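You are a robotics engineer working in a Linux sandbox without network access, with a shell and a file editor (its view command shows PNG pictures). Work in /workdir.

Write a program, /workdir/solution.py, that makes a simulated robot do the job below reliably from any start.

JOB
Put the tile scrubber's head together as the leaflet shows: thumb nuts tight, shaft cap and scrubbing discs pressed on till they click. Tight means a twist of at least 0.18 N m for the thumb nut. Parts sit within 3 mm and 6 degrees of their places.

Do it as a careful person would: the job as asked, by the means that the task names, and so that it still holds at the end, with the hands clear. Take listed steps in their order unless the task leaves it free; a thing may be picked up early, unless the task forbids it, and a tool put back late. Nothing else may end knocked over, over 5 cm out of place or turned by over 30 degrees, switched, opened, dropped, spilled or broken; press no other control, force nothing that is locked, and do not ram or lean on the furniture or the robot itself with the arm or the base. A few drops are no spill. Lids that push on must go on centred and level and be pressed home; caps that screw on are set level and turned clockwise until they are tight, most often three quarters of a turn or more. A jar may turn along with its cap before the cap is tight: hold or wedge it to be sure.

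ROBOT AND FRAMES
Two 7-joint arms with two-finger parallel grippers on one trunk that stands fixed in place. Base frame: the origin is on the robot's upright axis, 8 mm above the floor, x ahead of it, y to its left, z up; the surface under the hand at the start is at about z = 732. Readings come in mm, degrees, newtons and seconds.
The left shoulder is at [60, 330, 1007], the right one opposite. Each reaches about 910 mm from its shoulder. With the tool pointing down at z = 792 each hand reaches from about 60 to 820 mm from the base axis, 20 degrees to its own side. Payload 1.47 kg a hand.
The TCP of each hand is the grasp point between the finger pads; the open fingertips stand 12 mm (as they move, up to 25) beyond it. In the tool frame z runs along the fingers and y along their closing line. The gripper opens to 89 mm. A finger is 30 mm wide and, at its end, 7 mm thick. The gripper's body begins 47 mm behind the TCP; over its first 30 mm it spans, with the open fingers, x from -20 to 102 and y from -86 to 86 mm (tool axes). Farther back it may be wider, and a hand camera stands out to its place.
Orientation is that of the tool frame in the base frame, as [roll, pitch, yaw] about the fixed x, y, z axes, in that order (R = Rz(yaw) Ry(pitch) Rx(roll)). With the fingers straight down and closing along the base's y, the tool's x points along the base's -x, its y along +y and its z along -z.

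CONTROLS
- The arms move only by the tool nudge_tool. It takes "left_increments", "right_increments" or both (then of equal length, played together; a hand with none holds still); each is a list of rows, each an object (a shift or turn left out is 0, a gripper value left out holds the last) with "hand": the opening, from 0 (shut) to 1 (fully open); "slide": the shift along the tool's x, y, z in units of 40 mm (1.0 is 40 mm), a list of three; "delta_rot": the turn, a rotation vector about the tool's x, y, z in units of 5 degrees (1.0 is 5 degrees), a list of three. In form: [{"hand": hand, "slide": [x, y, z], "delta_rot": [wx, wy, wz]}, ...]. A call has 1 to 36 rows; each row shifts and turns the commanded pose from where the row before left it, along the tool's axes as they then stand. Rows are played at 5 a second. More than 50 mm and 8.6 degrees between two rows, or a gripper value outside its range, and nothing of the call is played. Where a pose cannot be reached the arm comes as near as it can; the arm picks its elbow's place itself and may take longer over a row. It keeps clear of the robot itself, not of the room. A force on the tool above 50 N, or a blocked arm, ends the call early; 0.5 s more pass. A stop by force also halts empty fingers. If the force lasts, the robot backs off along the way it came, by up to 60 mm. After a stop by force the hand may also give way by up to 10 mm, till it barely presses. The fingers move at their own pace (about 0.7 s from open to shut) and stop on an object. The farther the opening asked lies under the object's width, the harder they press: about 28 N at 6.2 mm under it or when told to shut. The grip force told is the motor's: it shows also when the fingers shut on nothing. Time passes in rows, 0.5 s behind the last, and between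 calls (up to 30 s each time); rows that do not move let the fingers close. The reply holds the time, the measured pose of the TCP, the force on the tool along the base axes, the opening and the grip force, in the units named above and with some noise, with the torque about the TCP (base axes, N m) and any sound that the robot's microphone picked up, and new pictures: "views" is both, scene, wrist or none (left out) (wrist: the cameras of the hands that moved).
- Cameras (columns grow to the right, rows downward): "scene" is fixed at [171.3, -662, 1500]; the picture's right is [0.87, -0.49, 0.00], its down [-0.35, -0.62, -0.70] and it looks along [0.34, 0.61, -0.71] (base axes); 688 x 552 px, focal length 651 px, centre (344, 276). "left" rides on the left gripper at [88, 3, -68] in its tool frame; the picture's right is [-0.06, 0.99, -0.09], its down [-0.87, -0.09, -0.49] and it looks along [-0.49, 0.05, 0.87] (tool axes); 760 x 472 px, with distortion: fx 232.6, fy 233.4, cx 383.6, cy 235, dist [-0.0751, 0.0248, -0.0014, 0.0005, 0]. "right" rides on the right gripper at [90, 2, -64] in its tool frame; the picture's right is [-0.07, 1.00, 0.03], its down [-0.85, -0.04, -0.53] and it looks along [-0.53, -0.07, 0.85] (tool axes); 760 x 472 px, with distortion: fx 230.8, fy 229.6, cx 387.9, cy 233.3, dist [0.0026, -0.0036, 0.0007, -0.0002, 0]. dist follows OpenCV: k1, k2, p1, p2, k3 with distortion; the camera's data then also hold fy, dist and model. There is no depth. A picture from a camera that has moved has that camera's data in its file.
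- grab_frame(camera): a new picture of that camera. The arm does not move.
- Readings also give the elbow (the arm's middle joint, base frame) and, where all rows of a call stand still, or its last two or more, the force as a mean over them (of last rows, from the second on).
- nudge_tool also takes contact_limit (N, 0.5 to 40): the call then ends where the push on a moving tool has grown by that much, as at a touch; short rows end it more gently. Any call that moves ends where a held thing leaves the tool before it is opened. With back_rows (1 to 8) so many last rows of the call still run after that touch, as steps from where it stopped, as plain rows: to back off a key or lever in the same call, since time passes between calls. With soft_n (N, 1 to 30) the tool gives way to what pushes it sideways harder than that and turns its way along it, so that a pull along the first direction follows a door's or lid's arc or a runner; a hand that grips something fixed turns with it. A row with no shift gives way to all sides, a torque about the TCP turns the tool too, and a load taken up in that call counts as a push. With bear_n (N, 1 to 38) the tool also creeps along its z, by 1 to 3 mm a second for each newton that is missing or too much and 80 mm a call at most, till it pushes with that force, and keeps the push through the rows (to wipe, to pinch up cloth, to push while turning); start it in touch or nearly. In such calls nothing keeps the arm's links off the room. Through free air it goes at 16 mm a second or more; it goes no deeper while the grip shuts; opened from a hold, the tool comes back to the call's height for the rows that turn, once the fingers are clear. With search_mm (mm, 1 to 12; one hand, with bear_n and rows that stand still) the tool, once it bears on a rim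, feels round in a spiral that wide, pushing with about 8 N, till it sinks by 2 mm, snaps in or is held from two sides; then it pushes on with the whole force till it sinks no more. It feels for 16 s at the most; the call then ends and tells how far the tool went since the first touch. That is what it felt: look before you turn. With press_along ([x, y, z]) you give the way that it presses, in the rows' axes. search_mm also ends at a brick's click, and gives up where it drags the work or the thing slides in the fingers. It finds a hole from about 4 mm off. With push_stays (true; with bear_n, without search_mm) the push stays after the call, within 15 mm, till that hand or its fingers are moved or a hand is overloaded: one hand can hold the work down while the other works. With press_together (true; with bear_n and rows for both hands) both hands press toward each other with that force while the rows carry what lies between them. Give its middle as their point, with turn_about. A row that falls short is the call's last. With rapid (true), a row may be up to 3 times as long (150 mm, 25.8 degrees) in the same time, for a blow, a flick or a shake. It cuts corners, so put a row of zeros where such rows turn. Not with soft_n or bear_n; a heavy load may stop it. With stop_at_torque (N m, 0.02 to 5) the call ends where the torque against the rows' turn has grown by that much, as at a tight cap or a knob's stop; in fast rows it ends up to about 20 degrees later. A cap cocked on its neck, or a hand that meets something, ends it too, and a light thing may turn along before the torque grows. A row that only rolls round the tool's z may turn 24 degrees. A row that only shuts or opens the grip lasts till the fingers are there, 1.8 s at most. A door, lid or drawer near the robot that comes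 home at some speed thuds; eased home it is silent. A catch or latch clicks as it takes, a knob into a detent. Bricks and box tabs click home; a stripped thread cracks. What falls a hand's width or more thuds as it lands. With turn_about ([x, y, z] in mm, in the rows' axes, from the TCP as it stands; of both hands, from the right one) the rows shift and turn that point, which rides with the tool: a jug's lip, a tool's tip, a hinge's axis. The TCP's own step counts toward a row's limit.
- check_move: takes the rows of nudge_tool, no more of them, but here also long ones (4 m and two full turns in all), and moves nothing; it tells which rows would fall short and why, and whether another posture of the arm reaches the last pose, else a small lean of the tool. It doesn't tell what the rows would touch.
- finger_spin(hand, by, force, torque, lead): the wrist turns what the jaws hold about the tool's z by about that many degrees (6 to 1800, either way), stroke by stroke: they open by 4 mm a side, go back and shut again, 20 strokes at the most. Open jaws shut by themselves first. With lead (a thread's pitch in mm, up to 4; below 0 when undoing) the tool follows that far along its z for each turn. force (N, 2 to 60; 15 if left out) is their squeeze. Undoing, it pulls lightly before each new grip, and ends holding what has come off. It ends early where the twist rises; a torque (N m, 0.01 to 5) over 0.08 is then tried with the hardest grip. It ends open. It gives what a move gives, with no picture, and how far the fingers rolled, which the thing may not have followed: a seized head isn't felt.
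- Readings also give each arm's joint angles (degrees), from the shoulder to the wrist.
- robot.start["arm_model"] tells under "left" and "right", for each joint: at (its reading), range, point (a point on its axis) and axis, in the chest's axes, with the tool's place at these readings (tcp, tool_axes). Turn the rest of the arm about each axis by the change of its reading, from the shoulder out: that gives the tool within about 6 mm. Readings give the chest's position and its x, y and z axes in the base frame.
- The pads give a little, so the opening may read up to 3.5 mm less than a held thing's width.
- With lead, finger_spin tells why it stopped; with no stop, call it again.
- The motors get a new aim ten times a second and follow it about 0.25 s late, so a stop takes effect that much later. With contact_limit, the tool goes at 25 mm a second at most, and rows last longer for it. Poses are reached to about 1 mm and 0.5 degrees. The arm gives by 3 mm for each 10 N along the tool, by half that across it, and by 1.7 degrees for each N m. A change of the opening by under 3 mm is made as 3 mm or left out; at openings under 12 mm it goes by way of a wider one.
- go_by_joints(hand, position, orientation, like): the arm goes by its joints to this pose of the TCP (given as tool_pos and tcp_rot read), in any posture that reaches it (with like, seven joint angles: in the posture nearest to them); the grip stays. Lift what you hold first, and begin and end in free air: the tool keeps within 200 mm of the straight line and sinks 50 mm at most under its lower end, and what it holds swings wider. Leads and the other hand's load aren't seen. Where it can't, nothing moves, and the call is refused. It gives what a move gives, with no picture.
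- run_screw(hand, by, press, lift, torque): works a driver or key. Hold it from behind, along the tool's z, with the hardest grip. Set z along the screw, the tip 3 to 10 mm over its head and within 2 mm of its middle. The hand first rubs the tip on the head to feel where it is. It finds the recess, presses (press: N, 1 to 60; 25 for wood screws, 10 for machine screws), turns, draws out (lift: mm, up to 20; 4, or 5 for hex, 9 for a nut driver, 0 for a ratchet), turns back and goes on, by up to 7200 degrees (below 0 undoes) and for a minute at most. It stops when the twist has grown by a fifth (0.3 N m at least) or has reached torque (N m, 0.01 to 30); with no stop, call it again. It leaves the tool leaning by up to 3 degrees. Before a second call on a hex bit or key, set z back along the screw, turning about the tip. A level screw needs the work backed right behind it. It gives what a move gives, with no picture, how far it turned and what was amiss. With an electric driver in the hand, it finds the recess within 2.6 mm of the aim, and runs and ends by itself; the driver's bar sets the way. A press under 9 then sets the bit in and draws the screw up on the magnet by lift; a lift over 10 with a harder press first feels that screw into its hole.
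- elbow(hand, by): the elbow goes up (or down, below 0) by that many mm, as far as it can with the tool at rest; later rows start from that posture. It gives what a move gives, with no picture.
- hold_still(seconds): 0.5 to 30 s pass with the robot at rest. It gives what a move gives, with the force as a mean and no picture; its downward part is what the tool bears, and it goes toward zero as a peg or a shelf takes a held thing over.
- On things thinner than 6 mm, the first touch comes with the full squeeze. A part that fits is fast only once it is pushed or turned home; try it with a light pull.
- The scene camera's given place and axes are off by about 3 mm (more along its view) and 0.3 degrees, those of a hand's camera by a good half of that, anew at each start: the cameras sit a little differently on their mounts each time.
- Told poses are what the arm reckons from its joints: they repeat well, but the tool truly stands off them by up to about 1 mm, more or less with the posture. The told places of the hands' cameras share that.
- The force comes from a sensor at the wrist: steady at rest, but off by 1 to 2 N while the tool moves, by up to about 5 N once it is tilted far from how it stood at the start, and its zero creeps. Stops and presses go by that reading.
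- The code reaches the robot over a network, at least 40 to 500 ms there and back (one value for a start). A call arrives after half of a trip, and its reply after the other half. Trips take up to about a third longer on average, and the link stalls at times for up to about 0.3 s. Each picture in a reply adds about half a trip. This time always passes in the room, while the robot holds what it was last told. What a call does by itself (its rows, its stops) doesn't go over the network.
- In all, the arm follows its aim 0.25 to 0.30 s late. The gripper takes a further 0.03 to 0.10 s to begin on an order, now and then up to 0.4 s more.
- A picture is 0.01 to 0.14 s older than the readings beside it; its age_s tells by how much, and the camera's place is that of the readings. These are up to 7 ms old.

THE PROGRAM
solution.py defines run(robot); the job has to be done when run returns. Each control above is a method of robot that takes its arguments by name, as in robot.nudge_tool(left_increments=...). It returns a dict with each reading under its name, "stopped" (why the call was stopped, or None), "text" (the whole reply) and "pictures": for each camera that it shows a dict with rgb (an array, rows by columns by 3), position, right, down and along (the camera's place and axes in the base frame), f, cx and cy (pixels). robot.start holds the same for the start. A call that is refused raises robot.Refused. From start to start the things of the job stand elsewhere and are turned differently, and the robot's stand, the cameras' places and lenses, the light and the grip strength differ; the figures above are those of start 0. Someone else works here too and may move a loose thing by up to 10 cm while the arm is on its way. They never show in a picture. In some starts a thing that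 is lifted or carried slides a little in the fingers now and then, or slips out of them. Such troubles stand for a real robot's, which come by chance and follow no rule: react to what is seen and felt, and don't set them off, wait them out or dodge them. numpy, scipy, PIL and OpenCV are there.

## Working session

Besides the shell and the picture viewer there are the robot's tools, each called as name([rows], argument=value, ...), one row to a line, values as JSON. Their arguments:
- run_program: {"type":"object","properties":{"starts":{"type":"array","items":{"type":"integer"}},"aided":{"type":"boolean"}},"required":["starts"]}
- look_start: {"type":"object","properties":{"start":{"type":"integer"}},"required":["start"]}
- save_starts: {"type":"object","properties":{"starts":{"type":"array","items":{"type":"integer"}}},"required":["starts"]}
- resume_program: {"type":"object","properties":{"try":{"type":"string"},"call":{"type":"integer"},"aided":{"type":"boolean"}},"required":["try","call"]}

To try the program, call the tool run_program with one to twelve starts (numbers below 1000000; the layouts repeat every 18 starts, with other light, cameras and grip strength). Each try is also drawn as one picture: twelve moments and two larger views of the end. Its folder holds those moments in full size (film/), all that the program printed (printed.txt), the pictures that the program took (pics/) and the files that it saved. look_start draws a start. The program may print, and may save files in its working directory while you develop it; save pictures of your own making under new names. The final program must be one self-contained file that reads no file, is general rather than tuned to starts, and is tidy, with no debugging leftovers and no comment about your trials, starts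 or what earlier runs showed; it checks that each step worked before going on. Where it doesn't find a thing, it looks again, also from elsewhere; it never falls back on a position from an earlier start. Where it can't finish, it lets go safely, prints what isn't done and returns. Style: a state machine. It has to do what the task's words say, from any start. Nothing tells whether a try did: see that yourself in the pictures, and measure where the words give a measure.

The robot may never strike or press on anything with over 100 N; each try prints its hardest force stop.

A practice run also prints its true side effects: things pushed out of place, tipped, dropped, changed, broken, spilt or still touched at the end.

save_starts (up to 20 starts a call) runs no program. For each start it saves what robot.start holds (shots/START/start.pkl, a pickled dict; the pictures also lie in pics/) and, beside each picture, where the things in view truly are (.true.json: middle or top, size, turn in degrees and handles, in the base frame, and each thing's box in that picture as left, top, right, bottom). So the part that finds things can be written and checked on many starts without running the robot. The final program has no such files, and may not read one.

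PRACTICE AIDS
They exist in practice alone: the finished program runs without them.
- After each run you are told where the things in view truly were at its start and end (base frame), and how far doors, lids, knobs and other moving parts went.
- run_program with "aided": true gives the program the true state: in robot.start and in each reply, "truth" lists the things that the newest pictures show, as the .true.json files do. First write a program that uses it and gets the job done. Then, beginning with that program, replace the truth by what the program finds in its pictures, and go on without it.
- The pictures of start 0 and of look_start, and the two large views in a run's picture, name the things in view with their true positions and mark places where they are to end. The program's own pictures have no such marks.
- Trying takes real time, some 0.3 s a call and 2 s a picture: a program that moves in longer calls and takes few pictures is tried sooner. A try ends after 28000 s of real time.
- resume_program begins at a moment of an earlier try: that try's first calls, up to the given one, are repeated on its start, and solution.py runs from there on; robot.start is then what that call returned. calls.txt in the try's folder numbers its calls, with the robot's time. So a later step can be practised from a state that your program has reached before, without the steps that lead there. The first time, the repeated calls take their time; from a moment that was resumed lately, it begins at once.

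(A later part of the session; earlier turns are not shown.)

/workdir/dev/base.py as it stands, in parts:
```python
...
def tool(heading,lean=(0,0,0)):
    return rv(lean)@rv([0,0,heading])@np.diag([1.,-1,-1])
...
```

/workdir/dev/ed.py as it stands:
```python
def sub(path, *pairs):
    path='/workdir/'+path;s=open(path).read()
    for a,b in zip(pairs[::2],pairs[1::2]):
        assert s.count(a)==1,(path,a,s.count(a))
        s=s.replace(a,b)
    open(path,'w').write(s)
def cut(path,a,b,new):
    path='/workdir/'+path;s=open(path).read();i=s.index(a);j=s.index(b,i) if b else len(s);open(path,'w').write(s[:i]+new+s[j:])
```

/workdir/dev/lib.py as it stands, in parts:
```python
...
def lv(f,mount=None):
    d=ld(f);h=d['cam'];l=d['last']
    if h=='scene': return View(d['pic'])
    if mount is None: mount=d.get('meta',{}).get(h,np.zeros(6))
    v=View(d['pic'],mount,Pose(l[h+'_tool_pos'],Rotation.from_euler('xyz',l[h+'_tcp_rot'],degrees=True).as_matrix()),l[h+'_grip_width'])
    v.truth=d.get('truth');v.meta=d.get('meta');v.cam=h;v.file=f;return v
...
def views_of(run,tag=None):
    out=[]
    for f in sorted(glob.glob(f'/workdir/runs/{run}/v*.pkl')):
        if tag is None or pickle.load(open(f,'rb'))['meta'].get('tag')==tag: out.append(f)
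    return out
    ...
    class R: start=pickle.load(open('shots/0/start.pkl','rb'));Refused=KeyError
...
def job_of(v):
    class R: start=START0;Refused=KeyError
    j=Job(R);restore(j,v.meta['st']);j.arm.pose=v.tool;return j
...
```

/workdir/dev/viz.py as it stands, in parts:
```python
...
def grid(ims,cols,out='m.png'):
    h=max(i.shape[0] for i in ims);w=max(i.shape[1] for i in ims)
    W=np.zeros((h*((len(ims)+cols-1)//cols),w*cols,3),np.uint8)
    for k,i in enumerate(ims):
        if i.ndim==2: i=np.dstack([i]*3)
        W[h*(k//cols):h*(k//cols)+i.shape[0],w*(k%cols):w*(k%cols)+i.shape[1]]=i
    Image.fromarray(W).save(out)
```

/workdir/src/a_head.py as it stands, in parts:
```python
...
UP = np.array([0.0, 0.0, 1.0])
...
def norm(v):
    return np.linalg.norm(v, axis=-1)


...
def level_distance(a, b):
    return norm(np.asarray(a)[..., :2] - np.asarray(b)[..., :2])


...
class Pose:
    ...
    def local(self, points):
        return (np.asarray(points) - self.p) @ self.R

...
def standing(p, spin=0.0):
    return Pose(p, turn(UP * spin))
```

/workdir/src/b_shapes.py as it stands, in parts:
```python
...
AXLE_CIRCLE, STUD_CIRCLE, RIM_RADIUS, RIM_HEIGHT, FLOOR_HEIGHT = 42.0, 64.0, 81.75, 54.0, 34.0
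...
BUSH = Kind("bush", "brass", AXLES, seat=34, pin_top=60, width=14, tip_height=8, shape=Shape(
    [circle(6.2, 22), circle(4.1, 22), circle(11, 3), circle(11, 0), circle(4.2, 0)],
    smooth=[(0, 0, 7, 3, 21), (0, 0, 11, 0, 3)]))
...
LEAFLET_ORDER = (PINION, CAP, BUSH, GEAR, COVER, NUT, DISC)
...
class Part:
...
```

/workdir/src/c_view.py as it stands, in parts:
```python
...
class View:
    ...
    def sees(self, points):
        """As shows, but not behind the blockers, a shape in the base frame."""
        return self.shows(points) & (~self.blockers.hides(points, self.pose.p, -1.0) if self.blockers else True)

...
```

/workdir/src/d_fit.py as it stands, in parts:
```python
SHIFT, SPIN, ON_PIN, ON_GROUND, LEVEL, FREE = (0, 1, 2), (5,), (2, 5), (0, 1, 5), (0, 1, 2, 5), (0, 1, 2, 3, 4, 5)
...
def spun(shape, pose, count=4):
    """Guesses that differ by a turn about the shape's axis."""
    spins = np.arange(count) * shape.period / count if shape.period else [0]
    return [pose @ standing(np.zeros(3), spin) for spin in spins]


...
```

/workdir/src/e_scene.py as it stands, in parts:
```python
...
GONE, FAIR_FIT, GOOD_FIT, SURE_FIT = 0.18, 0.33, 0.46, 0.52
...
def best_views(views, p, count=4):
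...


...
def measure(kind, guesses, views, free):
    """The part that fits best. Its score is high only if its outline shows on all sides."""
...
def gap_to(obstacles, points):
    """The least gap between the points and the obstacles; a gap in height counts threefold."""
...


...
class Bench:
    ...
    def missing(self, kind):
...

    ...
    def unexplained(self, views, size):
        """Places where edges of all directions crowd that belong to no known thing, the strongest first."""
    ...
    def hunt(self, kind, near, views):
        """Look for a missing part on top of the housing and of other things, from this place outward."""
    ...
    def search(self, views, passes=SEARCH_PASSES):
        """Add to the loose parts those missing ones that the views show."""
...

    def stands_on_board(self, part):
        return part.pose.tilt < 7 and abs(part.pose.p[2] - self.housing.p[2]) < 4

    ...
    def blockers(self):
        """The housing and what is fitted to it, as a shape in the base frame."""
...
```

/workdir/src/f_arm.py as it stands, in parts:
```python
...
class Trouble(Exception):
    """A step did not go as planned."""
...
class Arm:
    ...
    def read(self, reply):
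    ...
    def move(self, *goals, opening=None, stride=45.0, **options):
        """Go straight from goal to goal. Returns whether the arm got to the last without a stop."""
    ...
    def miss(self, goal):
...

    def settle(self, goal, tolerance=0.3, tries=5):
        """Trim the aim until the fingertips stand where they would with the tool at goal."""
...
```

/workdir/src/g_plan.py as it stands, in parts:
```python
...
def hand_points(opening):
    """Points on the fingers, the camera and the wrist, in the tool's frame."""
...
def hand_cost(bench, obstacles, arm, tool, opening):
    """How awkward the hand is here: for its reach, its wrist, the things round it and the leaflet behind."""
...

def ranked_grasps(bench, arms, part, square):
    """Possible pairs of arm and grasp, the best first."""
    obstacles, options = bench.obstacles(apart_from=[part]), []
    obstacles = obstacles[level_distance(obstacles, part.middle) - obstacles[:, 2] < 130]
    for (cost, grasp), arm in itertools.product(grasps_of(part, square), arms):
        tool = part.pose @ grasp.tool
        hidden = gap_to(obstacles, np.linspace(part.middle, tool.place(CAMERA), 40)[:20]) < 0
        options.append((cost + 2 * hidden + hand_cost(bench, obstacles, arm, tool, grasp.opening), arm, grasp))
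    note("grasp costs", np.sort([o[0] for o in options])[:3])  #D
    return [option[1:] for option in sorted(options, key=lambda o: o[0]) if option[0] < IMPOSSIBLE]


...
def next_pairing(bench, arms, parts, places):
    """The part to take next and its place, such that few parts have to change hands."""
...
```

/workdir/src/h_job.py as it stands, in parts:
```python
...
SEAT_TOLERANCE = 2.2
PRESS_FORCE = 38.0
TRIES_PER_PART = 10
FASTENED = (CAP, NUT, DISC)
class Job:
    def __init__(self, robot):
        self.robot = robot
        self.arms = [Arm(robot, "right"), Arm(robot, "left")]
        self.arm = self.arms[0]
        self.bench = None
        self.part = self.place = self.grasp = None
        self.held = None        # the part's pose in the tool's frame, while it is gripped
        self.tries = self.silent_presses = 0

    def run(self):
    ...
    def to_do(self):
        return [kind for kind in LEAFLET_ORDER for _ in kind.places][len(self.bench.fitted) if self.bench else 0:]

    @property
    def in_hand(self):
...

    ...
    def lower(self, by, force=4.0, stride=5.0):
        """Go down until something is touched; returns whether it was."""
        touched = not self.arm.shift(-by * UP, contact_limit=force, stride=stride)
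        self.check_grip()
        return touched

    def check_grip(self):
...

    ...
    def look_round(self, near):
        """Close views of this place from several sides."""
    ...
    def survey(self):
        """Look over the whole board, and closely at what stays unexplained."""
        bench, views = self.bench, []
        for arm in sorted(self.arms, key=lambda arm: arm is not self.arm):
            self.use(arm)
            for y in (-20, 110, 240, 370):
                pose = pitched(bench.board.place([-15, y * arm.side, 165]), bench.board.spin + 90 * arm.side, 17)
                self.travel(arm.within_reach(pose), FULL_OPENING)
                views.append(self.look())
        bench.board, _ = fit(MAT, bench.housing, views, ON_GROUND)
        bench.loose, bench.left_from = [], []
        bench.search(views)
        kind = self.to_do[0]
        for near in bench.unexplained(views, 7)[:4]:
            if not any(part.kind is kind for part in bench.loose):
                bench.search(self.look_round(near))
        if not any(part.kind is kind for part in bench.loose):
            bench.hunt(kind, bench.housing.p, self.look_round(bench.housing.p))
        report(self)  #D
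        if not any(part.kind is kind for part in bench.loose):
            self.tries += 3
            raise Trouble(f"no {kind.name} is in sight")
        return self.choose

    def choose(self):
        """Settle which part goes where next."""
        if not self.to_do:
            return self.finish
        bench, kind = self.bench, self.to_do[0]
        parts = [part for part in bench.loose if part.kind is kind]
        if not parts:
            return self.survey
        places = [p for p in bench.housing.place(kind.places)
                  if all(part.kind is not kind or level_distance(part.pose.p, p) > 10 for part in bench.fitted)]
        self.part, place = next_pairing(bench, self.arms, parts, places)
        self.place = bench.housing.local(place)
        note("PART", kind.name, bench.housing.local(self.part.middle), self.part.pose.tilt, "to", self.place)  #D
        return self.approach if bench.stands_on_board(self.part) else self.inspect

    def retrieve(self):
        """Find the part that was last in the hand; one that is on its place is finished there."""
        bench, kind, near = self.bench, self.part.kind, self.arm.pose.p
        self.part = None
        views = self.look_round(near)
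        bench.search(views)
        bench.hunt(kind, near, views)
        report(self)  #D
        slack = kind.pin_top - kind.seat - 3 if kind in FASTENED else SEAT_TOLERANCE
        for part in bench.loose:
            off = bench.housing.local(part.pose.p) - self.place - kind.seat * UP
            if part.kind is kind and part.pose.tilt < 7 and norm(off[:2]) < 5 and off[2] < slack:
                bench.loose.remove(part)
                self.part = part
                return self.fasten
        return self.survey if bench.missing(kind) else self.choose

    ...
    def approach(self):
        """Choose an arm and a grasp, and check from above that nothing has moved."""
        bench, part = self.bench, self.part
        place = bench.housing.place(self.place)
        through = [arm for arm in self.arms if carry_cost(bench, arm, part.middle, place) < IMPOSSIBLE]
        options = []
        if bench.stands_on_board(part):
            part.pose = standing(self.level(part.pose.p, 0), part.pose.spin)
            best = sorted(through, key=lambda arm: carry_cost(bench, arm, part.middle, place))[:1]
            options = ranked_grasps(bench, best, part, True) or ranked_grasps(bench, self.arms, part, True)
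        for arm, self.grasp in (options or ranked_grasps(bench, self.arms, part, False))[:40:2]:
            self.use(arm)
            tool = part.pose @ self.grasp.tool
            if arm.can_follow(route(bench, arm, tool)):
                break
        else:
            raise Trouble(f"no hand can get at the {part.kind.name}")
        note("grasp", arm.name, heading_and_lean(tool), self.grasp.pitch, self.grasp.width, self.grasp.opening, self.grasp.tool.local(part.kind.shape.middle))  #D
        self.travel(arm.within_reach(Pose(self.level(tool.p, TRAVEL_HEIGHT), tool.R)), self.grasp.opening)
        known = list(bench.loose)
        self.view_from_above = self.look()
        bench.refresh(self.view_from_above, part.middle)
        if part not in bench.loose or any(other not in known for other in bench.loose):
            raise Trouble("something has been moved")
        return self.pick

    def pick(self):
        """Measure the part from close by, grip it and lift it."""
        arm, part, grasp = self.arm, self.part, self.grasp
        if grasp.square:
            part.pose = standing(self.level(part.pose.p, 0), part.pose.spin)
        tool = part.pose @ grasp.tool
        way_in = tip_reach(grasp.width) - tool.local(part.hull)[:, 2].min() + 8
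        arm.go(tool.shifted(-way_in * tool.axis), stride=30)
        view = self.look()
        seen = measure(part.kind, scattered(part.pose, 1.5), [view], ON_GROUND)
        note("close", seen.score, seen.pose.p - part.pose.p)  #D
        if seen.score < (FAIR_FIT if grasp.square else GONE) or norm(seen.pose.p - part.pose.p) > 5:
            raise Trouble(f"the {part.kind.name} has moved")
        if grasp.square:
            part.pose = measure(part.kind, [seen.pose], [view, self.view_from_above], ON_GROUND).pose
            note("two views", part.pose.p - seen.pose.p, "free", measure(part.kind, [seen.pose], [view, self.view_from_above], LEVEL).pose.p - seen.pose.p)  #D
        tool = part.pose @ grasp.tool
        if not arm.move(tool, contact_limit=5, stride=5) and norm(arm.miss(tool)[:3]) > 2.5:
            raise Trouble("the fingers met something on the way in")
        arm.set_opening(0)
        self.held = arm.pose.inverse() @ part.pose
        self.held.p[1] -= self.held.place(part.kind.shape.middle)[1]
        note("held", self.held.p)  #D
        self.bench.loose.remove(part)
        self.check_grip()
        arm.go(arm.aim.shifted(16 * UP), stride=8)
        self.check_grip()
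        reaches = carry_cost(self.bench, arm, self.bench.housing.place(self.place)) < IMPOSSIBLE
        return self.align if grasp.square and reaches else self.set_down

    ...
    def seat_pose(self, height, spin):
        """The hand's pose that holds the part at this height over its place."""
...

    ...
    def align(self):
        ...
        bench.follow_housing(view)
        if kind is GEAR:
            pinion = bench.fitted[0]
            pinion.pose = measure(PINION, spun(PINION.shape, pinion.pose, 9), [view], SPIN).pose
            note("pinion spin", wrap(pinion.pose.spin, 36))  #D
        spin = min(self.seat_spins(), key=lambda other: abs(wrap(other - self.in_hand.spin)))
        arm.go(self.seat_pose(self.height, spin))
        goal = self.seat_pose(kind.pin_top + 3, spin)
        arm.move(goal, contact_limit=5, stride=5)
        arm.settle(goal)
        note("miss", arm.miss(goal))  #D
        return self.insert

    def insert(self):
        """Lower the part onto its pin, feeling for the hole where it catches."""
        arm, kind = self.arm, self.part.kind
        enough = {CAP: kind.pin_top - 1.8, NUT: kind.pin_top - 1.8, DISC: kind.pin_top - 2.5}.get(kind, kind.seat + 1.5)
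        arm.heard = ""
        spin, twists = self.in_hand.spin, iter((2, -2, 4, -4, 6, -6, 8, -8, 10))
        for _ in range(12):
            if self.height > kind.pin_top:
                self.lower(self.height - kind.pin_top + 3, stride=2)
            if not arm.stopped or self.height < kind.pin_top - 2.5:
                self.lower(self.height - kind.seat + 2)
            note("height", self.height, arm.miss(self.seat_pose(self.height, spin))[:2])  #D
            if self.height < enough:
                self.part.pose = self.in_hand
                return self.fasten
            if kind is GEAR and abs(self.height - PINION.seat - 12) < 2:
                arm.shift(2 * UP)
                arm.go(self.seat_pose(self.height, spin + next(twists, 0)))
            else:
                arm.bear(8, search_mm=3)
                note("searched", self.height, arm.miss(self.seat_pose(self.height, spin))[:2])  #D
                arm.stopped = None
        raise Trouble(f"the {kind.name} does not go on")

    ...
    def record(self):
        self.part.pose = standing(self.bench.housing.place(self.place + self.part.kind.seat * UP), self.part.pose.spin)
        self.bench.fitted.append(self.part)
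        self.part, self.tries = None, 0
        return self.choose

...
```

View /workdir/m.png

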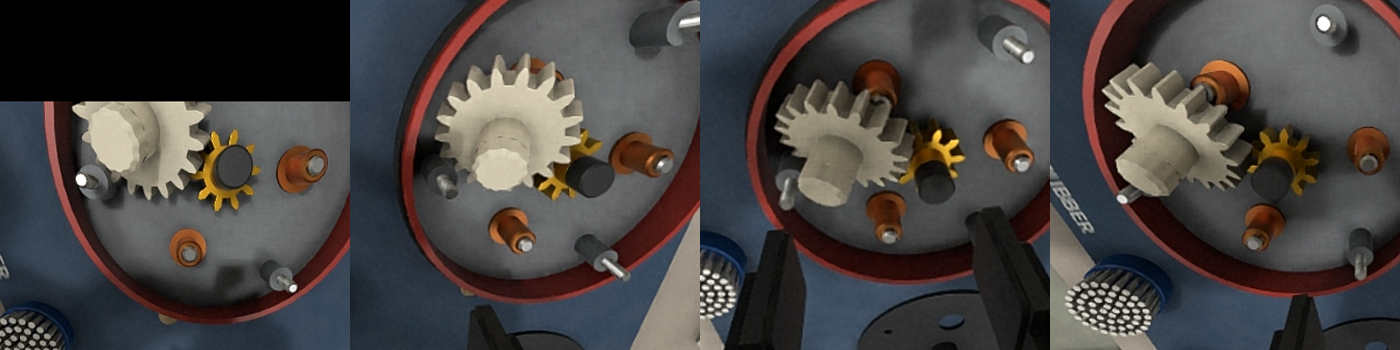

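```bash
cd /workdir && python3 - <<'E'
exec(open('dev/ed.py').read())
sub('src/g_plan.py',
'''def ranked_grasps(bench, arms, part, square):
    """Possible pairs of arm and grasp, the best first."""
''','''def ranked_grasps(bench, arms, part, square, failed):
    """Possible pairs of arm and grasp, the best first. Hand poses like the failed ones rank low."""
''',
'''        options.append((cost + 2 * hidden + hand_cost(bench, obstacles, arm, tool, grasp.opening), arm, grasp))
''','''        takes_more = gap_to(obstacles, tool.place(hand_points(grasp.width - 6))) < 0
        cost += 2 * hidden + 10 * takes_more + 5 * sum(abs(tool.R[:, 1] @ pose.R[:, 1]) > 0.8 for pose in failed)
        options.append((cost + hand_cost(bench, obstacles, arm, tool, grasp.opening), arm, grasp))
''')
sub('src/e_scene.py',
'''    def stands_on_board(self, part):
''','''    def audit(self, views):
        """Count as missing those fitted parts whose places show bare."""
        for part in list(self.fitted):
            clear = [view for view in best_views(views, part.middle) if view.sees(part.hull).mean() > 0.45]
            if clear: note("audit", part.kind.name, len(clear), measure(part.kind, spun(part.kind.shape, part.pose), clear, ON_GROUND).score)  #D
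            if clear and measure(part.kind, spun(part.kind.shape, part.pose), clear, ON_GROUND).score < GONE:
                self.fitted.remove(part)

    def free_places(self, kind):
        return [place for place in self.housing.place(kind.places)
                if all(part.kind is not kind or level_distance(part.pose.p, place) > 10 for part in self.fitted)]

    def stands_on_board(self, part):
''')
sub('src/h_job.py',
'TRIES_PER_PART = 10','TRIES_PER_PART = 14',
'''        self.tries = self.silent_presses = 0
''','''        self.failed = []        # poses of the hand in which it did not get hold of the part
        self.tries = self.tries_at_survey = self.silent_presses = 0
''',
'''        return [kind for kind in LEAFLET_ORDER for _ in kind.places][len(self.bench.fitted) if self.bench else 0:]
''','''        return [kind for kind in LEAFLET_ORDER for _ in (self.bench.free_places(kind) if self.bench else kind.places)]
''',
'''        bench.loose, bench.left_from = [], []
        bench.search(views)
        kind = self.to_do[0]
        for near in bench.unexplained(views, 7)[:4]:
            if not any(part.kind is kind for part in bench.loose):
                bench.search(self.look_round(near))
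        if not any(part.kind is kind for part in bench.loose):
            bench.hunt(kind, bench.housing.p, self.look_round(bench.housing.p))
''','''        bench.loose, bench.left_from, self.tries_at_survey = [], [], self.tries
        bench.audit(views)
        bench.search(views)
        kind = self.to_do[0]
        for near in bench.unexplained(views, 7)[:4]:
            if bench.missing(kind):
                bench.search(self.look_round(near))
        if bench.missing(kind):
            bench.hunt(kind, bench.housing.p, self.look_round(bench.housing.p))
''',
'''        if not parts:
            return self.survey
        places = [p for p in bench.housing.place(kind.places)
                  if all(part.kind is not kind or level_distance(part.pose.p, p) > 10 for part in bench.fitted)]
        self.part, place = next_pairing(bench, self.arms, parts, places)
        self.place = bench.housing.local(place)
''','''        if not parts or self.tries > self.tries_at_survey + 3:
            return self.survey
        places = bench.free_places(kind)
        slack = kind.pin_top - kind.seat - 3 if kind in FASTENED else SEAT_TOLERANCE
        for part, place in itertools.product(parts, places):
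            off = part.pose.p - place - kind.seat * UP
            if part.pose.tilt < 7 and norm(off[:2]) < 5 and off[2] < slack:
                bench.loose.remove(part)
                self.part, self.place = part, bench.housing.local(place)
                return self.fasten
        in_the_way = [part for part in parts if level_distance(part.hull, bench.housing.p).min() < RIM_RADIUS - 2]
        self.part, place = next_pairing(bench, self.arms, in_the_way or parts, places)
        self.place = bench.housing.local(place)
''',
'''        """Settle which part goes where next."""
''','''        """Settle which part goes where next. One that is on its place already is finished there."""
''',
'''        """Find the part that was last in the hand; one that is on its place is finished there."""
''','''        """Find the part that was last in the hand."""
''',
'''        slack = kind.pin_top - kind.seat - 3 if kind in FASTENED else SEAT_TOLERANCE
        for part in bench.loose:
            off = bench.housing.local(part.pose.p) - self.place - kind.seat * UP
            if part.kind is kind and part.pose.tilt < 7 and norm(off[:2]) < 5 and off[2] < slack:
                bench.loose.remove(part)
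                self.part = part
                return self.fasten
''','',
'''            options = ranked_grasps(bench, best, part, True) or ranked_grasps(bench, self.arms, part, True)
        for arm, self.grasp in (options or ranked_grasps(bench, self.arms, part, False))[:40:2]:
''','''            options = ranked_grasps(bench, best, part, True, self.failed)
            options = options or ranked_grasps(bench, self.arms, part, True, self.failed)
        for arm, self.grasp in (options or ranked_grasps(bench, self.arms, part, False, self.failed))[:40:2]:
''',
'''        if seen.score < (FAIR_FIT if grasp.square else GONE) or norm(seen.pose.p - part.pose.p) > 5:
            raise Trouble(f"the {part.kind.name} has moved")
        if grasp.square:
''','''        in_sight = view.sees(part.hull).mean() > 0.6
        self.failed.append(tool)
        if in_sight and (seen.score < (FAIR_FIT if grasp.square else GONE) or norm(seen.pose.p - part.pose.p) > 5):
            raise Trouble(f"the {part.kind.name} has moved")
        if in_sight and grasp.square:
''',
'''        self.check_grip()
        reaches = ''','''        self.check_grip()
        self.failed = []
        reaches = ''',
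'''        arm.move(goal, contact_limit=5, stride=5)
        arm.settle(goal)
''','''        if not arm.move(goal, contact_limit=5, stride=5) and norm(arm.miss(goal)[:3]) > 2.5:
            raise Trouble(f"something is in the way of the {kind.name}")
        arm.settle(goal)
''',
'''            if self.height < enough:
''','''            if norm(arm.miss(self.seat_pose(self.height, self.in_hand.spin))[:2]) > 5:
                break
            if self.height < enough:
''',
'''        self.part, self.tries = None, 0
''','''        self.part, self.tries, self.tries_at_survey = None, 0, 0
''')
E
cat > dev/t3.py <<'E'
exec(open('dev/lib.py').read())
out=[]
def note(*a): out.append(f"{a[1][:4]}{a[2]}:{a[3]:.2f}")
for run,tag,n in (('015_start7','retrieve',4),('013_start12','survey',8)):
    fs=views_of(run,tag)
    for k in range(0,min(len(fs),24),n):
        V=[lv(f) for f in fs[k:k+n]];j=job_of(V[0]);b=j.bench
        if b.free_places(BUSH) and len(b.fitted)>1: b.fitted.append(Part(BUSH,standing(b.free_places(BUSH)[0]+34*UP)))
        for v in V: v.blockers=b.blockers()
        out.clear();b.audit(V);print(run,*out)
E
python3 dev/t3.py
```

```text
015_start7
015_start7 pini4:0.63
015_start7 pini4:0.71 shaf4:0.68 bush4:0.10
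015_start7 pini3:0.73 shaf2:0.73 bush4:0.58 bush4:0.10
015_start7 pini4:0.65 shaf4:0.62 bush3:0.58 bush4:0.60 bush3:0.10
015_start7 pini4:0.44 shaf4:0.61 bush4:0.62 bush3:0.25 bush4:0.60
013_start12
013_start12 pini4:0.47 shaf4:0.38 bush3:0.64 bush4:0.51 bush4:0.13
013_start12 pini3:0.58 shaf1:0.46 bush4:0.57 bush1:0.31 bush1:0.05
```

```bash
cd /workdir && python3 - <<'E'
exec(open('dev/ed.py').read())
sub('src/e_scene.py','''    def audit(self, views):
        """Count as missing those fitted parts whose places show bare."""
        for part in list(self.fitted):
''','''    def audit(self, kind, views):
        """Count as missing those fitted parts of this kind whose places show bare."""
        for part in [part for part in self.fitted if part.kind is kind]:
''','if clear and measure(part.kind, spun(part.kind.shape, part.pose)','if clear and measure(kind, spun(kind.shape, part.pose)')
sub('src/h_job.py','''        bench.audit(views)
        bench.search(views)
        kind = self.to_do[0]
''','''        kind = self.to_do[0]
        bench.audit(kind, views)
        bench.search(views)
''')
E
sed -i 's/^FIRST=.*/FIRST=(3,5,8,10);MAXDROPS=5/' dev/xdrop.py; EXTRA=dev/xdrop.py dev/mk
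```

```text
1659 solution.py
```

run_program(starts=[2,3,10,11,7,4])

```text
start 2: the program ran to its end; ended at 992 s after 637 calls; force stops 0; side effects: none; picture: runs/016_start2/film.png
truly, at the start (base frame, mm): brass pinion middle [394.0, 35.0, 760.0], turned -55.0 degrees; gear cover middle [645.0, -114.0, 760.0], turned 61.0 degrees; bronze bush middle [436.0, 379.0, 760.0], turned -65.0 degrees; nylon gear middle [399.0, -25.0, 766.0], turned -179.0 degrees; bronze bush middle [479.0, 415.0, 760.0], turned 105.0 degrees; nylon gear middle [416.0, -141.0, 766.0], turned -25.0 degrees; bronze bush middle [397.0, 421.0, 760.0], turned 36.0 degrees; nylon gear middle [411.0, 106.0, 766.0], turned -55.0 degrees; shaft cap middle [394.0, 201.0, 755.0], turned 62.0 degrees; thumb nut middle [441.0, 443.0, 757.0], turned 135.0 degrees; scrubbing disc middle [554.0, 312.0, 764.0], turned -179.0 degrees; thumb nut middle [594.0, 457.0, 757.0], turned -132.0 degrees; scrubbing disc middle [628.0, 398.0, 764.0], turned -152.0 degrees; thumb nut middle [418.0, 320.0, 757.0], turned 6.0 degrees; scrubbing disc middle [667.0, 248.0, 764.0], turned -163.0 degrees; scrubber housing middle [589.0, 74.0, 784.0], turned -87.0 degrees
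truly, at the end (base frame, mm): gear cover middle [563.0, 73.0, 814.0], turned 153.0 degrees; nylon gear middle [605.0, 75.0, 803.0], turned -163.0 degrees; nylon gear middle [543.0, 35.0, 803.0], turned -8.0 degrees; nylon gear middle [540.0, 108.0, 803.0], turned -55.0 degrees; thumb nut middle [597.0, 18.0, 821.0], turned 157.0 degrees; scrubbing disc middle [543.0, 35.0, 824.0], turned 161.0 degrees; thumb nut middle [592.0, 129.0, 821.0], turned -110.0 degrees; scrubbing disc middle [628.0, 398.0, 764.0], turned -152.0 degrees; thumb nut middle [498.0, 70.0, 821.0], turned 85.0 degrees; scrubbing disc middle [667.0, 248.0, 764.0], turned -163.0 degrees
pick: the bush has moved
approach: something has been moved
align: test drop cover
survey: no cover is in sight
align: test drop thumb nut
align: test drop thumb nut
align: test drop thumb nut
align: test drop scrubbing disc
Not fitted: scrubbing disc, scrubbing disc

start 3: the program ran to its end; ended at 1045 s after 534 calls; force stops 0; side effects: none; picture: runs/016_start3/film.png
truly, at the start (base frame, mm): brass pinion middle [500.0, 370.0, 768.0], turned 1.0 degrees; gear cover middle [701.0, -266.0, 769.0], turned 63.0 degrees; bronze bush middle [464.0, 308.0, 768.0], turned -31.0 degrees; nylon gear middle [508.0, -400.0, 774.0], turned -57.0 degrees; bronze bush middle [686.0, 146.0, 768.0], turned 7.0 degrees; nylon gear middle [542.0, -236.0, 774.0], turned -6.0 degrees; bronze bush middle [656.0, 244.0, 768.0], turned -113.0 degrees; nylon gear middle [636.0, 335.0, 774.0], turned -154.0 degrees; shaft cap middle [698.0, -115.0, 763.0], turned -34.0 degrees; thumb nut middle [721.0, 262.0, 765.0], turned 172.0 degrees; scrubbing disc middle [478.0, -82.0, 773.0], turned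 151.0 degrees; thumb nut middle [450.0, 139.0, 765.0], turned 165.0 degrees; scrubbing disc middle [458.0, 10.0, 773.0], turned 84.0 degrees; thumb nut middle [424.0, 352.0, 765.0], turned 125.0 degrees; scrubbing disc middle [582.0, 177.0, 773.0], turned 14.0 degrees; scrubber housing middle [644.0, -2.0, 793.0], turned -84.0 degrees
truly, at the end (base frame, mm): brass pinion middle [616.0, -4.0, 805.0], turned -38.0 degrees; gear cover middle [632.0, -113.0, 809.0], turned 47.0 degrees; nylon gear middle [598.0, -41.0, 811.0], turned -27.0 degrees; nylon gear middle [657.0, 0.0, 811.0], turned 20.0 degrees; nylon gear middle [592.0, 31.0, 811.0], turned -175.0 degrees; shaft cap middle [616.0, -4.0, 823.0], turned -24.0 degrees; thumb nut middle [721.0, 262.0, 765.0], turned 172.0 degrees; scrubbing disc middle [479.0, -82.0, 773.0], turned 151.0 degrees; thumb nut middle [450.0, 139.0, 765.0], turned 165.0 degrees; scrubbing disc middle [458.0, 10.0, 773.0], turned 84.0 degrees; thumb nut middle [424.0, 352.0, 765.0], turned 125.0 degrees; scrubbing disc middle [582.0, 177.0, 773.0], turned 14.0 degrees
align: test drop cover
survey: no cover is in sight
survey: no cover is in sight
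survey: no cover is in sight
survey: no cover is in sight
Not fitted: cover, thumb nut, thumb nut, thumb nut, scrubbing disc, scrubbing disc, scrubbing disc

start 10: the program ran to its end; ended at 934 s after 546 calls; force stops 0; side effects: none; picture: runs/016_start10/film.png
truly, at the start (base frame, mm): brass pinion middle [484.0, -367.0, 770.0], turned 16.0 degrees; gear cover middle [671.0, -350.0, 771.0], turned -157.0 degrees; bronze bush middle [490.0, -95.0, 770.0], turned -152.0 degrees; nylon gear middle [483.0, -266.0, 776.0], turned 0.0 degrees; bronze bush middle [672.0, 206.0, 770.0], turned 42.0 degrees; nylon gear middle [613.0, 142.0, 776.0], turned -20.0 degrees; bronze bush middle [663.0, 316.0, 770.0], turned -97.0 degrees; nylon gear middle [478.0, -190.0, 776.0], turned -141.0 degrees; shaft cap middle [452.0, -81.0, 765.0], turned 6.0 degrees; thumb nut middle [462.0, 287.0, 767.0], turned 36.0 degrees; scrubbing disc middle [584.0, 249.0, 775.0], turned -175.0 degrees; thumb nut middle [420.0, 239.0, 767.0], turned 65.0 degrees; scrubbing disc middle [492.0, 86.0, 775.0], turned 54.0 degrees; thumb nut middle [439.0, 179.0, 767.0], turned -142.0 degrees; scrubbing disc middle [728.0, 144.0, 775.0], turned 122.0 degrees; scrubber housing middle [647.0, -49.0, 795.0], turned -84.0 degrees
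truly, at the end (base frame, mm): gear cover middle [621.0, -52.0, 825.0], turned -84.0 degrees; nylon gear middle [603.0, -91.0, 813.0], turned 7.0 degrees; nylon gear middle [596.0, -18.0, 813.0], turned -40.0 degrees; nylon gear middle [663.0, -47.0, 813.0], turned -127.0 degrees; thumb nut middle [557.0, -58.0, 831.0], turned 96.0 degrees; scrubbing disc middle [584.0, 249.0, 775.0], turned -175.0 degrees; thumb nut middle [631.0, 42.0, 767.0], turned 58.0 degrees; scrubbing disc middle [492.0, 86.0, 775.0], turned 54.0 degrees; thumb nut middle [658.0, -104.0, 831.0], turned -22.0 degrees; scrubbing disc middle [728.0, 144.0, 775.0], turned 122.0 degrees
align: the right arm was stopped: stopped in row 1 (right hand): the held thing left the tool; the commanded pose is now the measured one
align: test drop thumb nut
approach: no hand can get at the thumb nut
approach: no hand can get at the thumb nut
approach: no hand can get at the thumb nut
approach: no hand can get at the thumb nut
approach: no hand can get at the thumb nut
approach: no hand can get at the thumb nut
approach: no hand can get at the thumb nut
approach: no hand can get at the thumb nut
approach: no hand can get at the thumb nut
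approach: no hand can get at the thumb nut
approach: no hand can get at the thumb nut
approach: no hand can get at the thumb nut
approach: no hand can get at the thumb nut
approach: no hand can get at the thumb nut
Not fitted: thumb nut, scrubbing disc, scrubbing disc, scrubbing disc

start 11: the program ran to its end; ended at 964 s after 630 calls; force stops 0; side effects: none; picture: runs/016_start11/film.png
truly, at the start (base frame, mm): brass pinion middle [449.0, 58.0, 765.0], turned 163.0 degrees; gear cover middle [637.0, -292.0, 765.0], turned 26.0 degrees; bronze bush middle [562.0, 309.0, 765.0], turned -158.0 degrees; nylon gear middle [637.0, 80.0, 771.0], turned 164.0 degrees; bronze bush middle [472.0, 206.0, 765.0], turned -91.0 degrees; nylon gear middle [561.0, -404.0, 771.0], turned -111.0 degrees; bronze bush middle [765.0, 240.0, 765.0], turned 165.0 degrees; nylon gear middle [492.0, -132.0, 771.0], turned 48.0 degrees; shaft cap middle [532.0, -186.0, 760.0], turned -158.0 degrees; thumb nut middle [589.0, 123.0, 762.0], turned -31.0 degrees; scrubbing disc middle [461.0, -221.0, 769.0], turned -59.0 degrees; thumb nut middle [720.0, 68.0, 762.0], turned -68.0 degrees; scrubbing disc middle [680.0, 253.0, 769.0], turned -75.0 degrees; thumb nut middle [533.0, 239.0, 762.0], turned -103.0 degrees; scrubbing disc middle [754.0, 177.0, 769.0], turned -5.0 degrees; scrubber housing middle [647.0, -60.0, 789.0], turned -92.0 degrees
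truly, at the end (base frame, mm): gear cover middle [620.0, -59.0, 819.0], turned 28.0 degrees; nylon gear middle [662.0, -61.0, 808.0], turned -72.0 degrees; thumb nut middle [556.0, -57.0, 826.0], turned 29.0 degrees; scrubbing disc middle [599.0, -95.0, 829.0], turned -6.0 degrees; thumb nut middle [654.0, -4.0, 826.0], turned 60.0 degrees; scrubbing disc middle [600.0, -21.0, 829.0], turned -95.0 degrees; thumb nut middle [651.0, -115.0, 826.0], turned -79.0 degrees; scrubbing disc middle [662.0, -61.0, 829.0], turned 96.0 degrees
align: test drop thumb nut
align: test drop thumb nut
align: test drop scrubbing disc
align: test drop scrubbing disc
align: test drop scrubbing disc

start 7: the program ran to its end; ended at 787 s after 449 calls; force stops 0; side effects: none; picture: runs/016_start7/film.png
truly, at the start (base frame, mm): brass pinion middle [544.0, 385.0, 757.0], turned -116.0 degrees; gear cover middle [634.0, -225.0, 758.0], turned -125.0 degrees; bronze bush middle [422.0, 86.0, 757.0], turned 130.0 degrees; nylon gear middle [548.0, 265.0, 763.0], turned 32.0 degrees; bronze bush middle [728.0, 226.0, 757.0], turned -147.0 degrees; nylon gear middle [646.0, 181.0, 763.0], turned -17.0 degrees; bronze bush middle [415.0, 271.0, 757.0], turned -141.0 degrees; nylon gear middle [656.0, 398.0, 763.0], turned 91.0 degrees; shaft cap middle [504.0, 178.0, 752.0], turned 81.0 degrees; thumb nut middle [491.0, 380.0, 754.0], turned 130.0 degrees; scrubbing disc middle [452.0, -87.0, 762.0], turned -4.0 degrees; thumb nut middle [701.0, 314.0, 754.0], turned 59.0 degrees; scrubbing disc middle [464.0, -203.0, 762.0], turned 48.0 degrees; thumb nut middle [445.0, 357.0, 754.0], turned 107.0 degrees; scrubbing disc middle [475.0, -307.0, 762.0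], turned -172.0 degrees; scrubber housing middle [624.0, 20.0, 782.0], turned -87.0 degrees
truly, at the end (base frame, mm): gear cover middle [598.0, 19.0, 812.0], turned -88.0 degrees; nylon gear middle [575.0, 54.0, 800.0], turned 11.0 degrees; nylon gear middle [640.0, 20.0, 800.0], turned -136.0 degrees; nylon gear middle [578.0, -19.0, 800.0], turned 57.0 degrees; thumb nut middle [519.0, 317.0, 754.0], turned 149.0 degrees; scrubbing disc middle [452.0, -87.0, 762.0], turned -4.0 degrees; thumb nut middle [701.0, 314.0, 754.0], turned 59.0 degrees; scrubbing disc middle [464.0, -203.0, 762.0], turned 48.0 degrees; thumb nut middle [534.0, 15.0, 818.0], turned 79.0 degrees; scrubbing disc middle [475.0, -307.0, 762.0], turned -172.0 degrees
align: test drop gear
align: test drop gear
align: test drop gear
align: test drop cover
align: test drop thumb nut
align: the left arm was stopped: stopped in row 8 (left hand): the held thing left the tool; the commanded pose is now the measured one
Not fitted: thumb nut, thumb nut, scrubbing disc, scrubbing disc, scrubbing disc

start 4: the program ran to its end; ended at 1558 s after 784 calls; force stops 0; side effects: none; picture: runs/016_start4/film.png
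truly, at the start (base frame, mm): brass pinion middle [389.0, 235.0, 764.0], turned -158.0 degrees; gear cover middle [613.0, -287.0, 765.0], turned 1.0 degrees; bronze bush middle [518.0, 358.0, 764.0], turned 66.0 degrees; nylon gear middle [480.0, -142.0, 770.0], turned 96.0 degrees; bronze bush middle [462.0, 243.0, 764.0], turned 95.0 degrees; nylon gear middle [541.0, 156.0, 770.0], turned -49.0 degrees; bronze bush middle [616.0, 288.0, 764.0], turned 20.0 degrees; nylon gear middle [595.0, 372.0, 770.0], turned 160.0 degrees; shaft cap middle [622.0, 165.0, 759.0], turned 59.0 degrees; thumb nut middle [620.0, 201.0, 761.0], turned 144.0 degrees; scrubbing disc middle [425.0, -13.0, 769.0], turned -12.0 degrees; thumb nut middle [371.0, 296.0, 761.0], turned 65.0 degrees; scrubbing disc middle [409.0, -226.0, 769.0], turned -37.0 degrees; thumb nut middle [453.0, 286.0, 761.0], turned -32.0 degrees; scrubbing disc middle [452.0, -334.0, 769.0], turned 35.0 degrees; scrubber housing middle [591.0, -14.0, 789.0], turned -86.0 degrees
truly, at the end (base frame, mm): brass pinion middle [564.0, -16.0, 801.0], turned -178.0 degrees; gear cover middle [613.0, -287.0, 765.0], turned 1.0 degrees; bronze bush middle [606.0, -13.0, 798.0], turned -123.0 degrees; nylon gear middle [545.0, -53.0, 807.0], turned 109.0 degrees; nylon gear middle [560.0, 133.0, 771.0], turned 32.0 degrees; nylon gear middle [540.0, 20.0, 807.0], turned 123.0 degrees; shaft cap middle [563.0, -16.0, 819.0], turned 39.0 degrees; thumb nut middle [620.0, 201.0, 761.0], turned 144.0 degrees; scrubbing disc middle [425.0, -13.0, 769.0], turned -12.0 degrees; thumb nut middle [371.0, 296.0, 761.0], turned 65.0 degrees; scrubbing disc middle [409.0, -226.0, 769.0], turned -37.0 degrees; thumb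 nut middle [453.0, 286.0, 761.0], turned -32.0 degrees; scrubbing disc middle [452.0, -334.0, 769.0], turned 35.0 degrees
align: test drop bush
align: test drop bush
align: test drop gear
align: test drop gear
pick: the left arm was stopped: hand out of reach, approached as far as the arm can
pick: the left arm was stopped: hand out of reach, approached as far as the arm can
pick: the left arm was stopped: hand out of reach, approached as far as the arm can
pick: the left arm was stopped: hand out of reach, approached as far as the arm can
pick: the left arm was stopped: hand out of reach, approached as far as the arm can
pick: the left arm was stopped: hand out of reach, approached as far as the arm can
pick: the left arm was stopped: hand out of reach, approached as far as the arm can
pick: the left arm was stopped: hand out of reach, approached as far as the arm can
pick: the left arm was stopped: hand out of reach, approached as far as the arm can
pick: the left arm was stopped: hand out of reach, approached as far as the arm can
pick: the left arm was stopped: hand out of reach, approached as far as the arm can
pick: the left arm was stopped: hand out of reach, approached as far as the arm can
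pick: the left arm was stopped: hand out of reach, approached as far as the arm can
pick: the left arm was stopped: hand out of reach, approached as far as the arm can
pick: the left arm was stopped: hand out of reach, approached as far as the arm can
pick: the left arm was stopped: hand out of reach, approached as far as the arm can
pick: the left arm was stopped: hand out of reach, approached as far as the arm can
pick: the left arm was stopped: hand out of reach, approached as far as the arm can
pick: the left arm was stopped: hand out of reach, approached as far as the arm can
pick: the left arm was stopped: hand out of reach, approached as far as the arm can
pick: the left arm was stopped: hand out of reach, approached as far as the arm can
Not fitted: gear, cover, thumb nut, thumb nut, thumb nut, scrubbing disc, scrubbing disc, scrubbing disc
```

```bash
cd /workdir && G='^# (DROP|hunted|FOUND|inspected|TROUBLE|PART|grasp |close|set down|gone)'; for s in 2 3; do echo == $s; awk '/DROP 8/{f=1} f' runs/016_start$s/log.txt | grep -E "$G" | cut -c1-210 | head -11; done; echo == 10;  awk '/DROP/{f=1} f' runs/016_start10/log.txt | grep -E "$G" | cut -c1-210 | awk '!s[$0]++' | head -24; echo == 4;  awk '/DROP 6/{f=1} f' runs/016_start4/log.txt | grep -E "$G" | cut -c1-210 | head -34
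cat > dev/t3.py <<'E'
exec(open('dev/lib.py').read())
ims=[]
for run,tag,sl,c,h in (('016_start2','retrieve',slice(0,4),None,130),('016_start3','retrieve',slice(0,4),[632,-113,809],130)):
  for f in views_of(run,tag)[sl]:
    v=lv(f);j=job_of(v)
    ims+=[cv2.resize(v.rgb,(380,236))]
viz.grid(ims,4)
E
python3 dev/t3.py
```

```text
== 2
# DROP 8 cover [ -0.92   0.17 121.21]
# TROUBLE test drop cover
# hunted 52 (0.27, 3, array([-8., -3., 82.])) (0.26, 2, array([-5.,  1., 81.])) (0.2, 5, array([-4., -8., 81.])) (0.19, 8, array([-41.,  19.,  65.]))
# FOUND 6 + 8 missing ['cover'] odd []
# hunted 52 (0.26, 2, array([-4.,  1., 82.])) (0.2, 5, array([-4., -8., 81.])) (0.2, 17, array([-44.,  14.,  67.])) (0.19, 7, array([-2., 10., 81.]))
# FOUND 6 + 8 missing ['cover'] odd []
# TROUBLE no cover is in sight
# hunted 2 (0.53, 1, array([-6., -3., 82.])) (0.28, 2, array([-5., -0., 82.]))
# FOUND 7 + 8 missing [] odd [('cover', 1, 0.53)]
# PART cover [-5.57 -2.77 82.01] 0.84 to [0. 0. 0.]
# inspected [-5.02 -3.01 81.83] 0.49 0.58
== 3
# DROP 8 cover [ 10.6  -40.64 119.84]
# TROUBLE test drop cover
# hunted 56 (0.23, 38, array([ 15.,  40., 118.])) (0.2, 5, array([ 0., -7., 56.])) (0.19, 16, array([16.,  4., 70.])) (0.19, 26, array([ 33., -13.,  89.]))
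# FOUND 6 + 8 missing ['cover'] odd []
# hunted 52 (0.29, 38, array([ 25., -35., 128.])) (0.26, 38, array([ 66., -35.,  95.])) (0.22, 7, array([-1., -9., 58.])) (0.22, 12, array([-34., -73.,  76.]))
# FOUND 6 + 8 missing ['cover'] odd []
# TROUBLE no cover is in sight
# hunted 52 (0.39, 38, array([-56., -65., 125.])) (0.29, 38, array([-86., -43., 102.])) (0.25, 2, array([-3.,  4., 59.])) (0.22, 13, array([ 41., -91.,  60.]))
# FOUND 6 + 8 missing ['cover'] odd []
# TROUBLE no cover is in sight
# hunted 52 (0.34, 38, array([-61., -74., 120.])) (0.31, 38, array([-77., -45., 108.])) (0.23, 3, array([-4., -2., 57.])) (0.22, 7, array([-5.,  2., 60.]))
== 10
# DROP 10 thumb nut [ 18.95  72.43 120.61]
# TROUBLE test drop thumb nut
# hunted 0
# FOUND 5 + 10 missing [] odd [('thumb nut', 178, 0.57)]
# PART thumb nut [-154.64  249.27    9.66] 0.0 to [ 32.   -55.43   0.  ]
# grasp costs [1.56 1.56 1.56]
# grasp right (np.float64(0.0), array([0., 0., 0.])) 0.0 25 41 [ 0.   0.  21.7]
# close 0.63 [-0.92 -0.88  0.  ]
# PART thumb nut [19.76 93.48  5.28] 177.83 to [32.   55.43  0.  ]
# inspected [19.74 93.17  6.89] 178.77 0.59
# grasp costs [1020.18 1020.18 1020.41]
# TROUBLE no hand can get at the thumb nut
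# PART thumb nut [19.74 93.17  6.89] 178.77 to [32.   55.43  0.  ]
# inspected [19.81 93.12  6.52] 178.34 0.55
# grasp costs [1020.65 1020.65 1020.89]
# PART thumb nut [19.81 93.12  6.52] 178.34 to [32.   55.43  0.  ]
# inspected [19.85 93.31  6.86] 179.25 0.59
# grasp costs [1020.16 1020.16 1020.38]
# PART thumb nut [19.85 93.31  6.86] 179.25 to [32.   55.43  0.  ]
# inspected [19.83 93.45  7.39] 178.03 0.51
# grasp costs [1020.24 1020.24 1020.45]
# FOUND 4 + 11 missing [] odd [('thumb nut', 176, 0.51)]
# PART thumb nut [20.15 93.83  6.34] 176.13 to [32.   55.43  0.  ]
# inspected [19.89 93.17  6.58] 178.66 0.58
== 4
# DROP 6 gear [ 36.    19.93 135.31]
# TROUBLE test drop gear
# hunted 0
# FOUND 9 + 6 missing [] odd [('gear', 132, 0.9)]
# PART gear [  7.47 149.11  17.15] 131.94 to [42.  0.  0.]
# inspected [  7.46 148.84  17.89] 131.8 0.79
# grasp costs [19.46 19.86 19.88]
# grasp left (np.float64(-45.02274357717629), array([ 7.6 , 40.57,  0.  ])) 100 59.2 71.2 [20.34 -0.   17.66]
# TROUBLE the left arm was stopped: hand out of reach, approached as far as the arm can
# PART gear [  7.46 148.84  17.89] 131.8 to [42.  0.  0.]
# inspected [  7.54 148.8   17.93] 131.93 0.76
# grasp costs [19.49 19.8  19.88]
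# grasp left (np.float64(-44.84076549969067), array([ 7.6 , 40.66,  0.  ])) 100 59.2 71.2 [20.34  0.   17.66]
# TROUBLE the left arm was stopped: hand out of reach, approached as far as the arm can
# PART gear [  7.54 148.8   17.93] 131.93 to [42.  0.  0.]
# inspected [  7.35 148.78  18.18] 131.73 0.84
# grasp costs [19.45 19.62 19.88]
# grasp left (np.float64(-45.021145290312866), array([ 7.54, 40.53,  0.  ])) 100 59.2 71.2 [20.34  0.   17.66]
# TROUBLE the left arm was stopped: hand out of reach, approached as far as the arm can
# FOUND 9 + 6 missing [] odd [('gear', 132, 0.75)]
# PART gear [  7.26 149.01  17.88] 132.0 to [42.  0.  0.]
# inspected [  7.55 148.85  17.96] 131.77 0.79
# grasp costs [19.46 19.8  19.88]
# grasp left (np.float64(-45.00629719621452), array([ 7.56, 40.56,  0.  ])) 100 59.2 71.2 [20.34 -0.   17.66]
# TROUBLE the left arm was stopped: hand out of reach, approached as far as the arm can
# PART gear [  7.55 148.85  17.96] 131.77 to [42.  0.  0.]
# inspected [  7.4  148.85  18.08] 131.78 0.8
# grasp costs [19.46 19.69 19.88]
# grasp left (np.float64(-45.078318462766724), array([ 7.62, 40.55,  0.  ])) 100 59.2 71.2 [20.34 -0.   17.66]
# TROUBLE the left arm was stopped: hand out of reach, approached as far as the arm can
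# PART gear [  7.4  148.85  18.08] 131.78 to [-21.    36.37   0.  ]
# inspected [  7.57 148.84  17.85] 131.92 0.76
# grasp costs [19.49 19.88 19.88]
# grasp left (np.float64(-44.9453046462594), array([ 7.66, 40.64,  0.  ])) 100 59.2 71.2 [20.34  0.   17.66]
```

View /workdir/m.png

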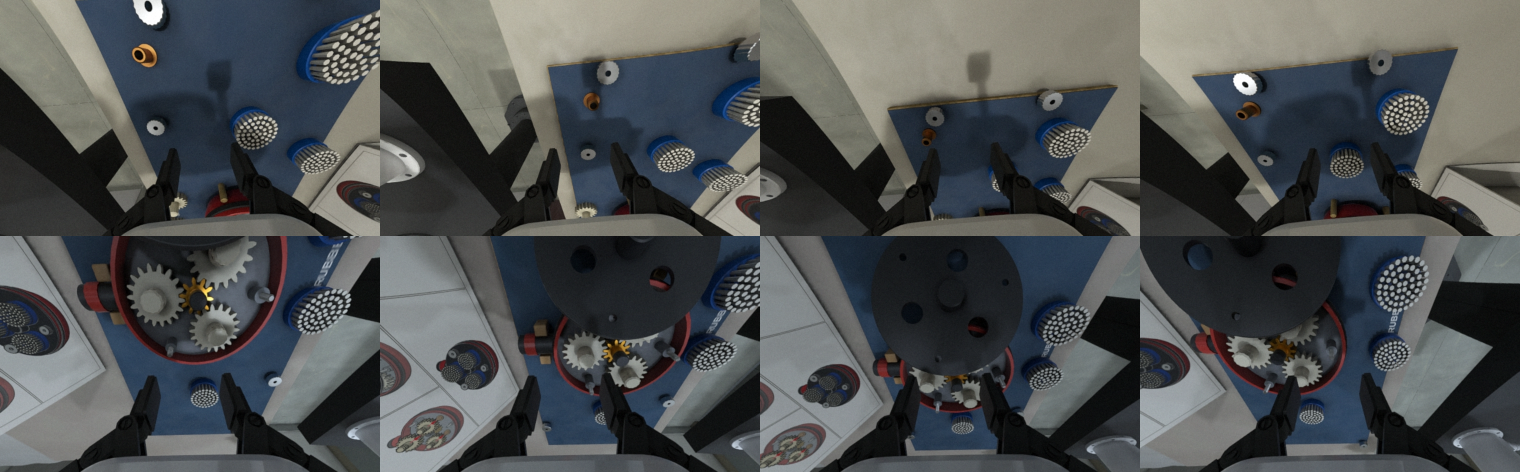

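```bash
cd /workdir && awk '/DROP 6/{f=1} f' runs/016_start4/log.txt | grep -A14 -m1 'grasp costs' | cut -c1-520
```

```text
# grasp costs [19.46 19.86 19.88]
324 t509.1 nudge_ l n=2 P[633.0,87.4,933.2] R[-179.8,-0.1,93.9] F[0.0,0.1,-0.7] Tz0.0 w60.1  |J[-6,39,43,77,-26,73,131] T[-0.02,0.01,0.0] g0.0 rt584
325 t511.4 go_by_ l  P[349.3,430.3,1010.3] R[179.9,0.0,90.1] F[-0.3,-0.2,-0.1] Tz0.0 w60.1  |J[-38,-35,15,140,9,74,61] T[0.03,-0.04,0.0] g0.0 rt585
326 check 'every row is in reach'
# grasp left (np.float64(-45.02274357717629), array([ 7.6 , 40.57,  0.  ])) 100 59.2 71.2 [20.34 -0.   17.66]
327 t517.7 nudge_ l n=23 P[549.8,148.9,892.5] R[153.5,33.3,-53.0] F[-0.1,-0.5,0.0] Tz-0.02 w70.8  |J[4,61,35,42,-17,121,-14] T[0.04,0.01,-0.02] g0.0 rt588
328 pic left
# STATE pick
329 t519.3 nudge_ l n=3 P[565.2,145.1,864.5] R[153.4,33.0,-52.9] F[0.0,-0.2,0.4] Tz0.01 w70.8 {'left hand out of reach,approached as far as the arm can': 'row 2 (row 2: the arm is stretched; short by 18.0 mm and 0.0 degrees)'} |J[12,74,28,20,-17,128,-19] T[-0.01,-0.02,0.01] g0.1 rt590
# TROUBLE the left arm was stopped: hand out of reach, approached as far as the arm can
# STATE recover
330 t520.4 nudge_ l n=1 P[552.4,150.3,893.4] R[153.7,33.0,-52.8] F[-0.3,-0.2,0.3] Tz0.02 w70.8  |J[7,60,27,42,-12,121,-17] T[-0.02,-0.04,0.02] g0.1 rt591
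# STATE choose
# PART gear [  7.46 148.84  17.89] 131.8 to [42.  0.  0.]
# STATE inspect
```

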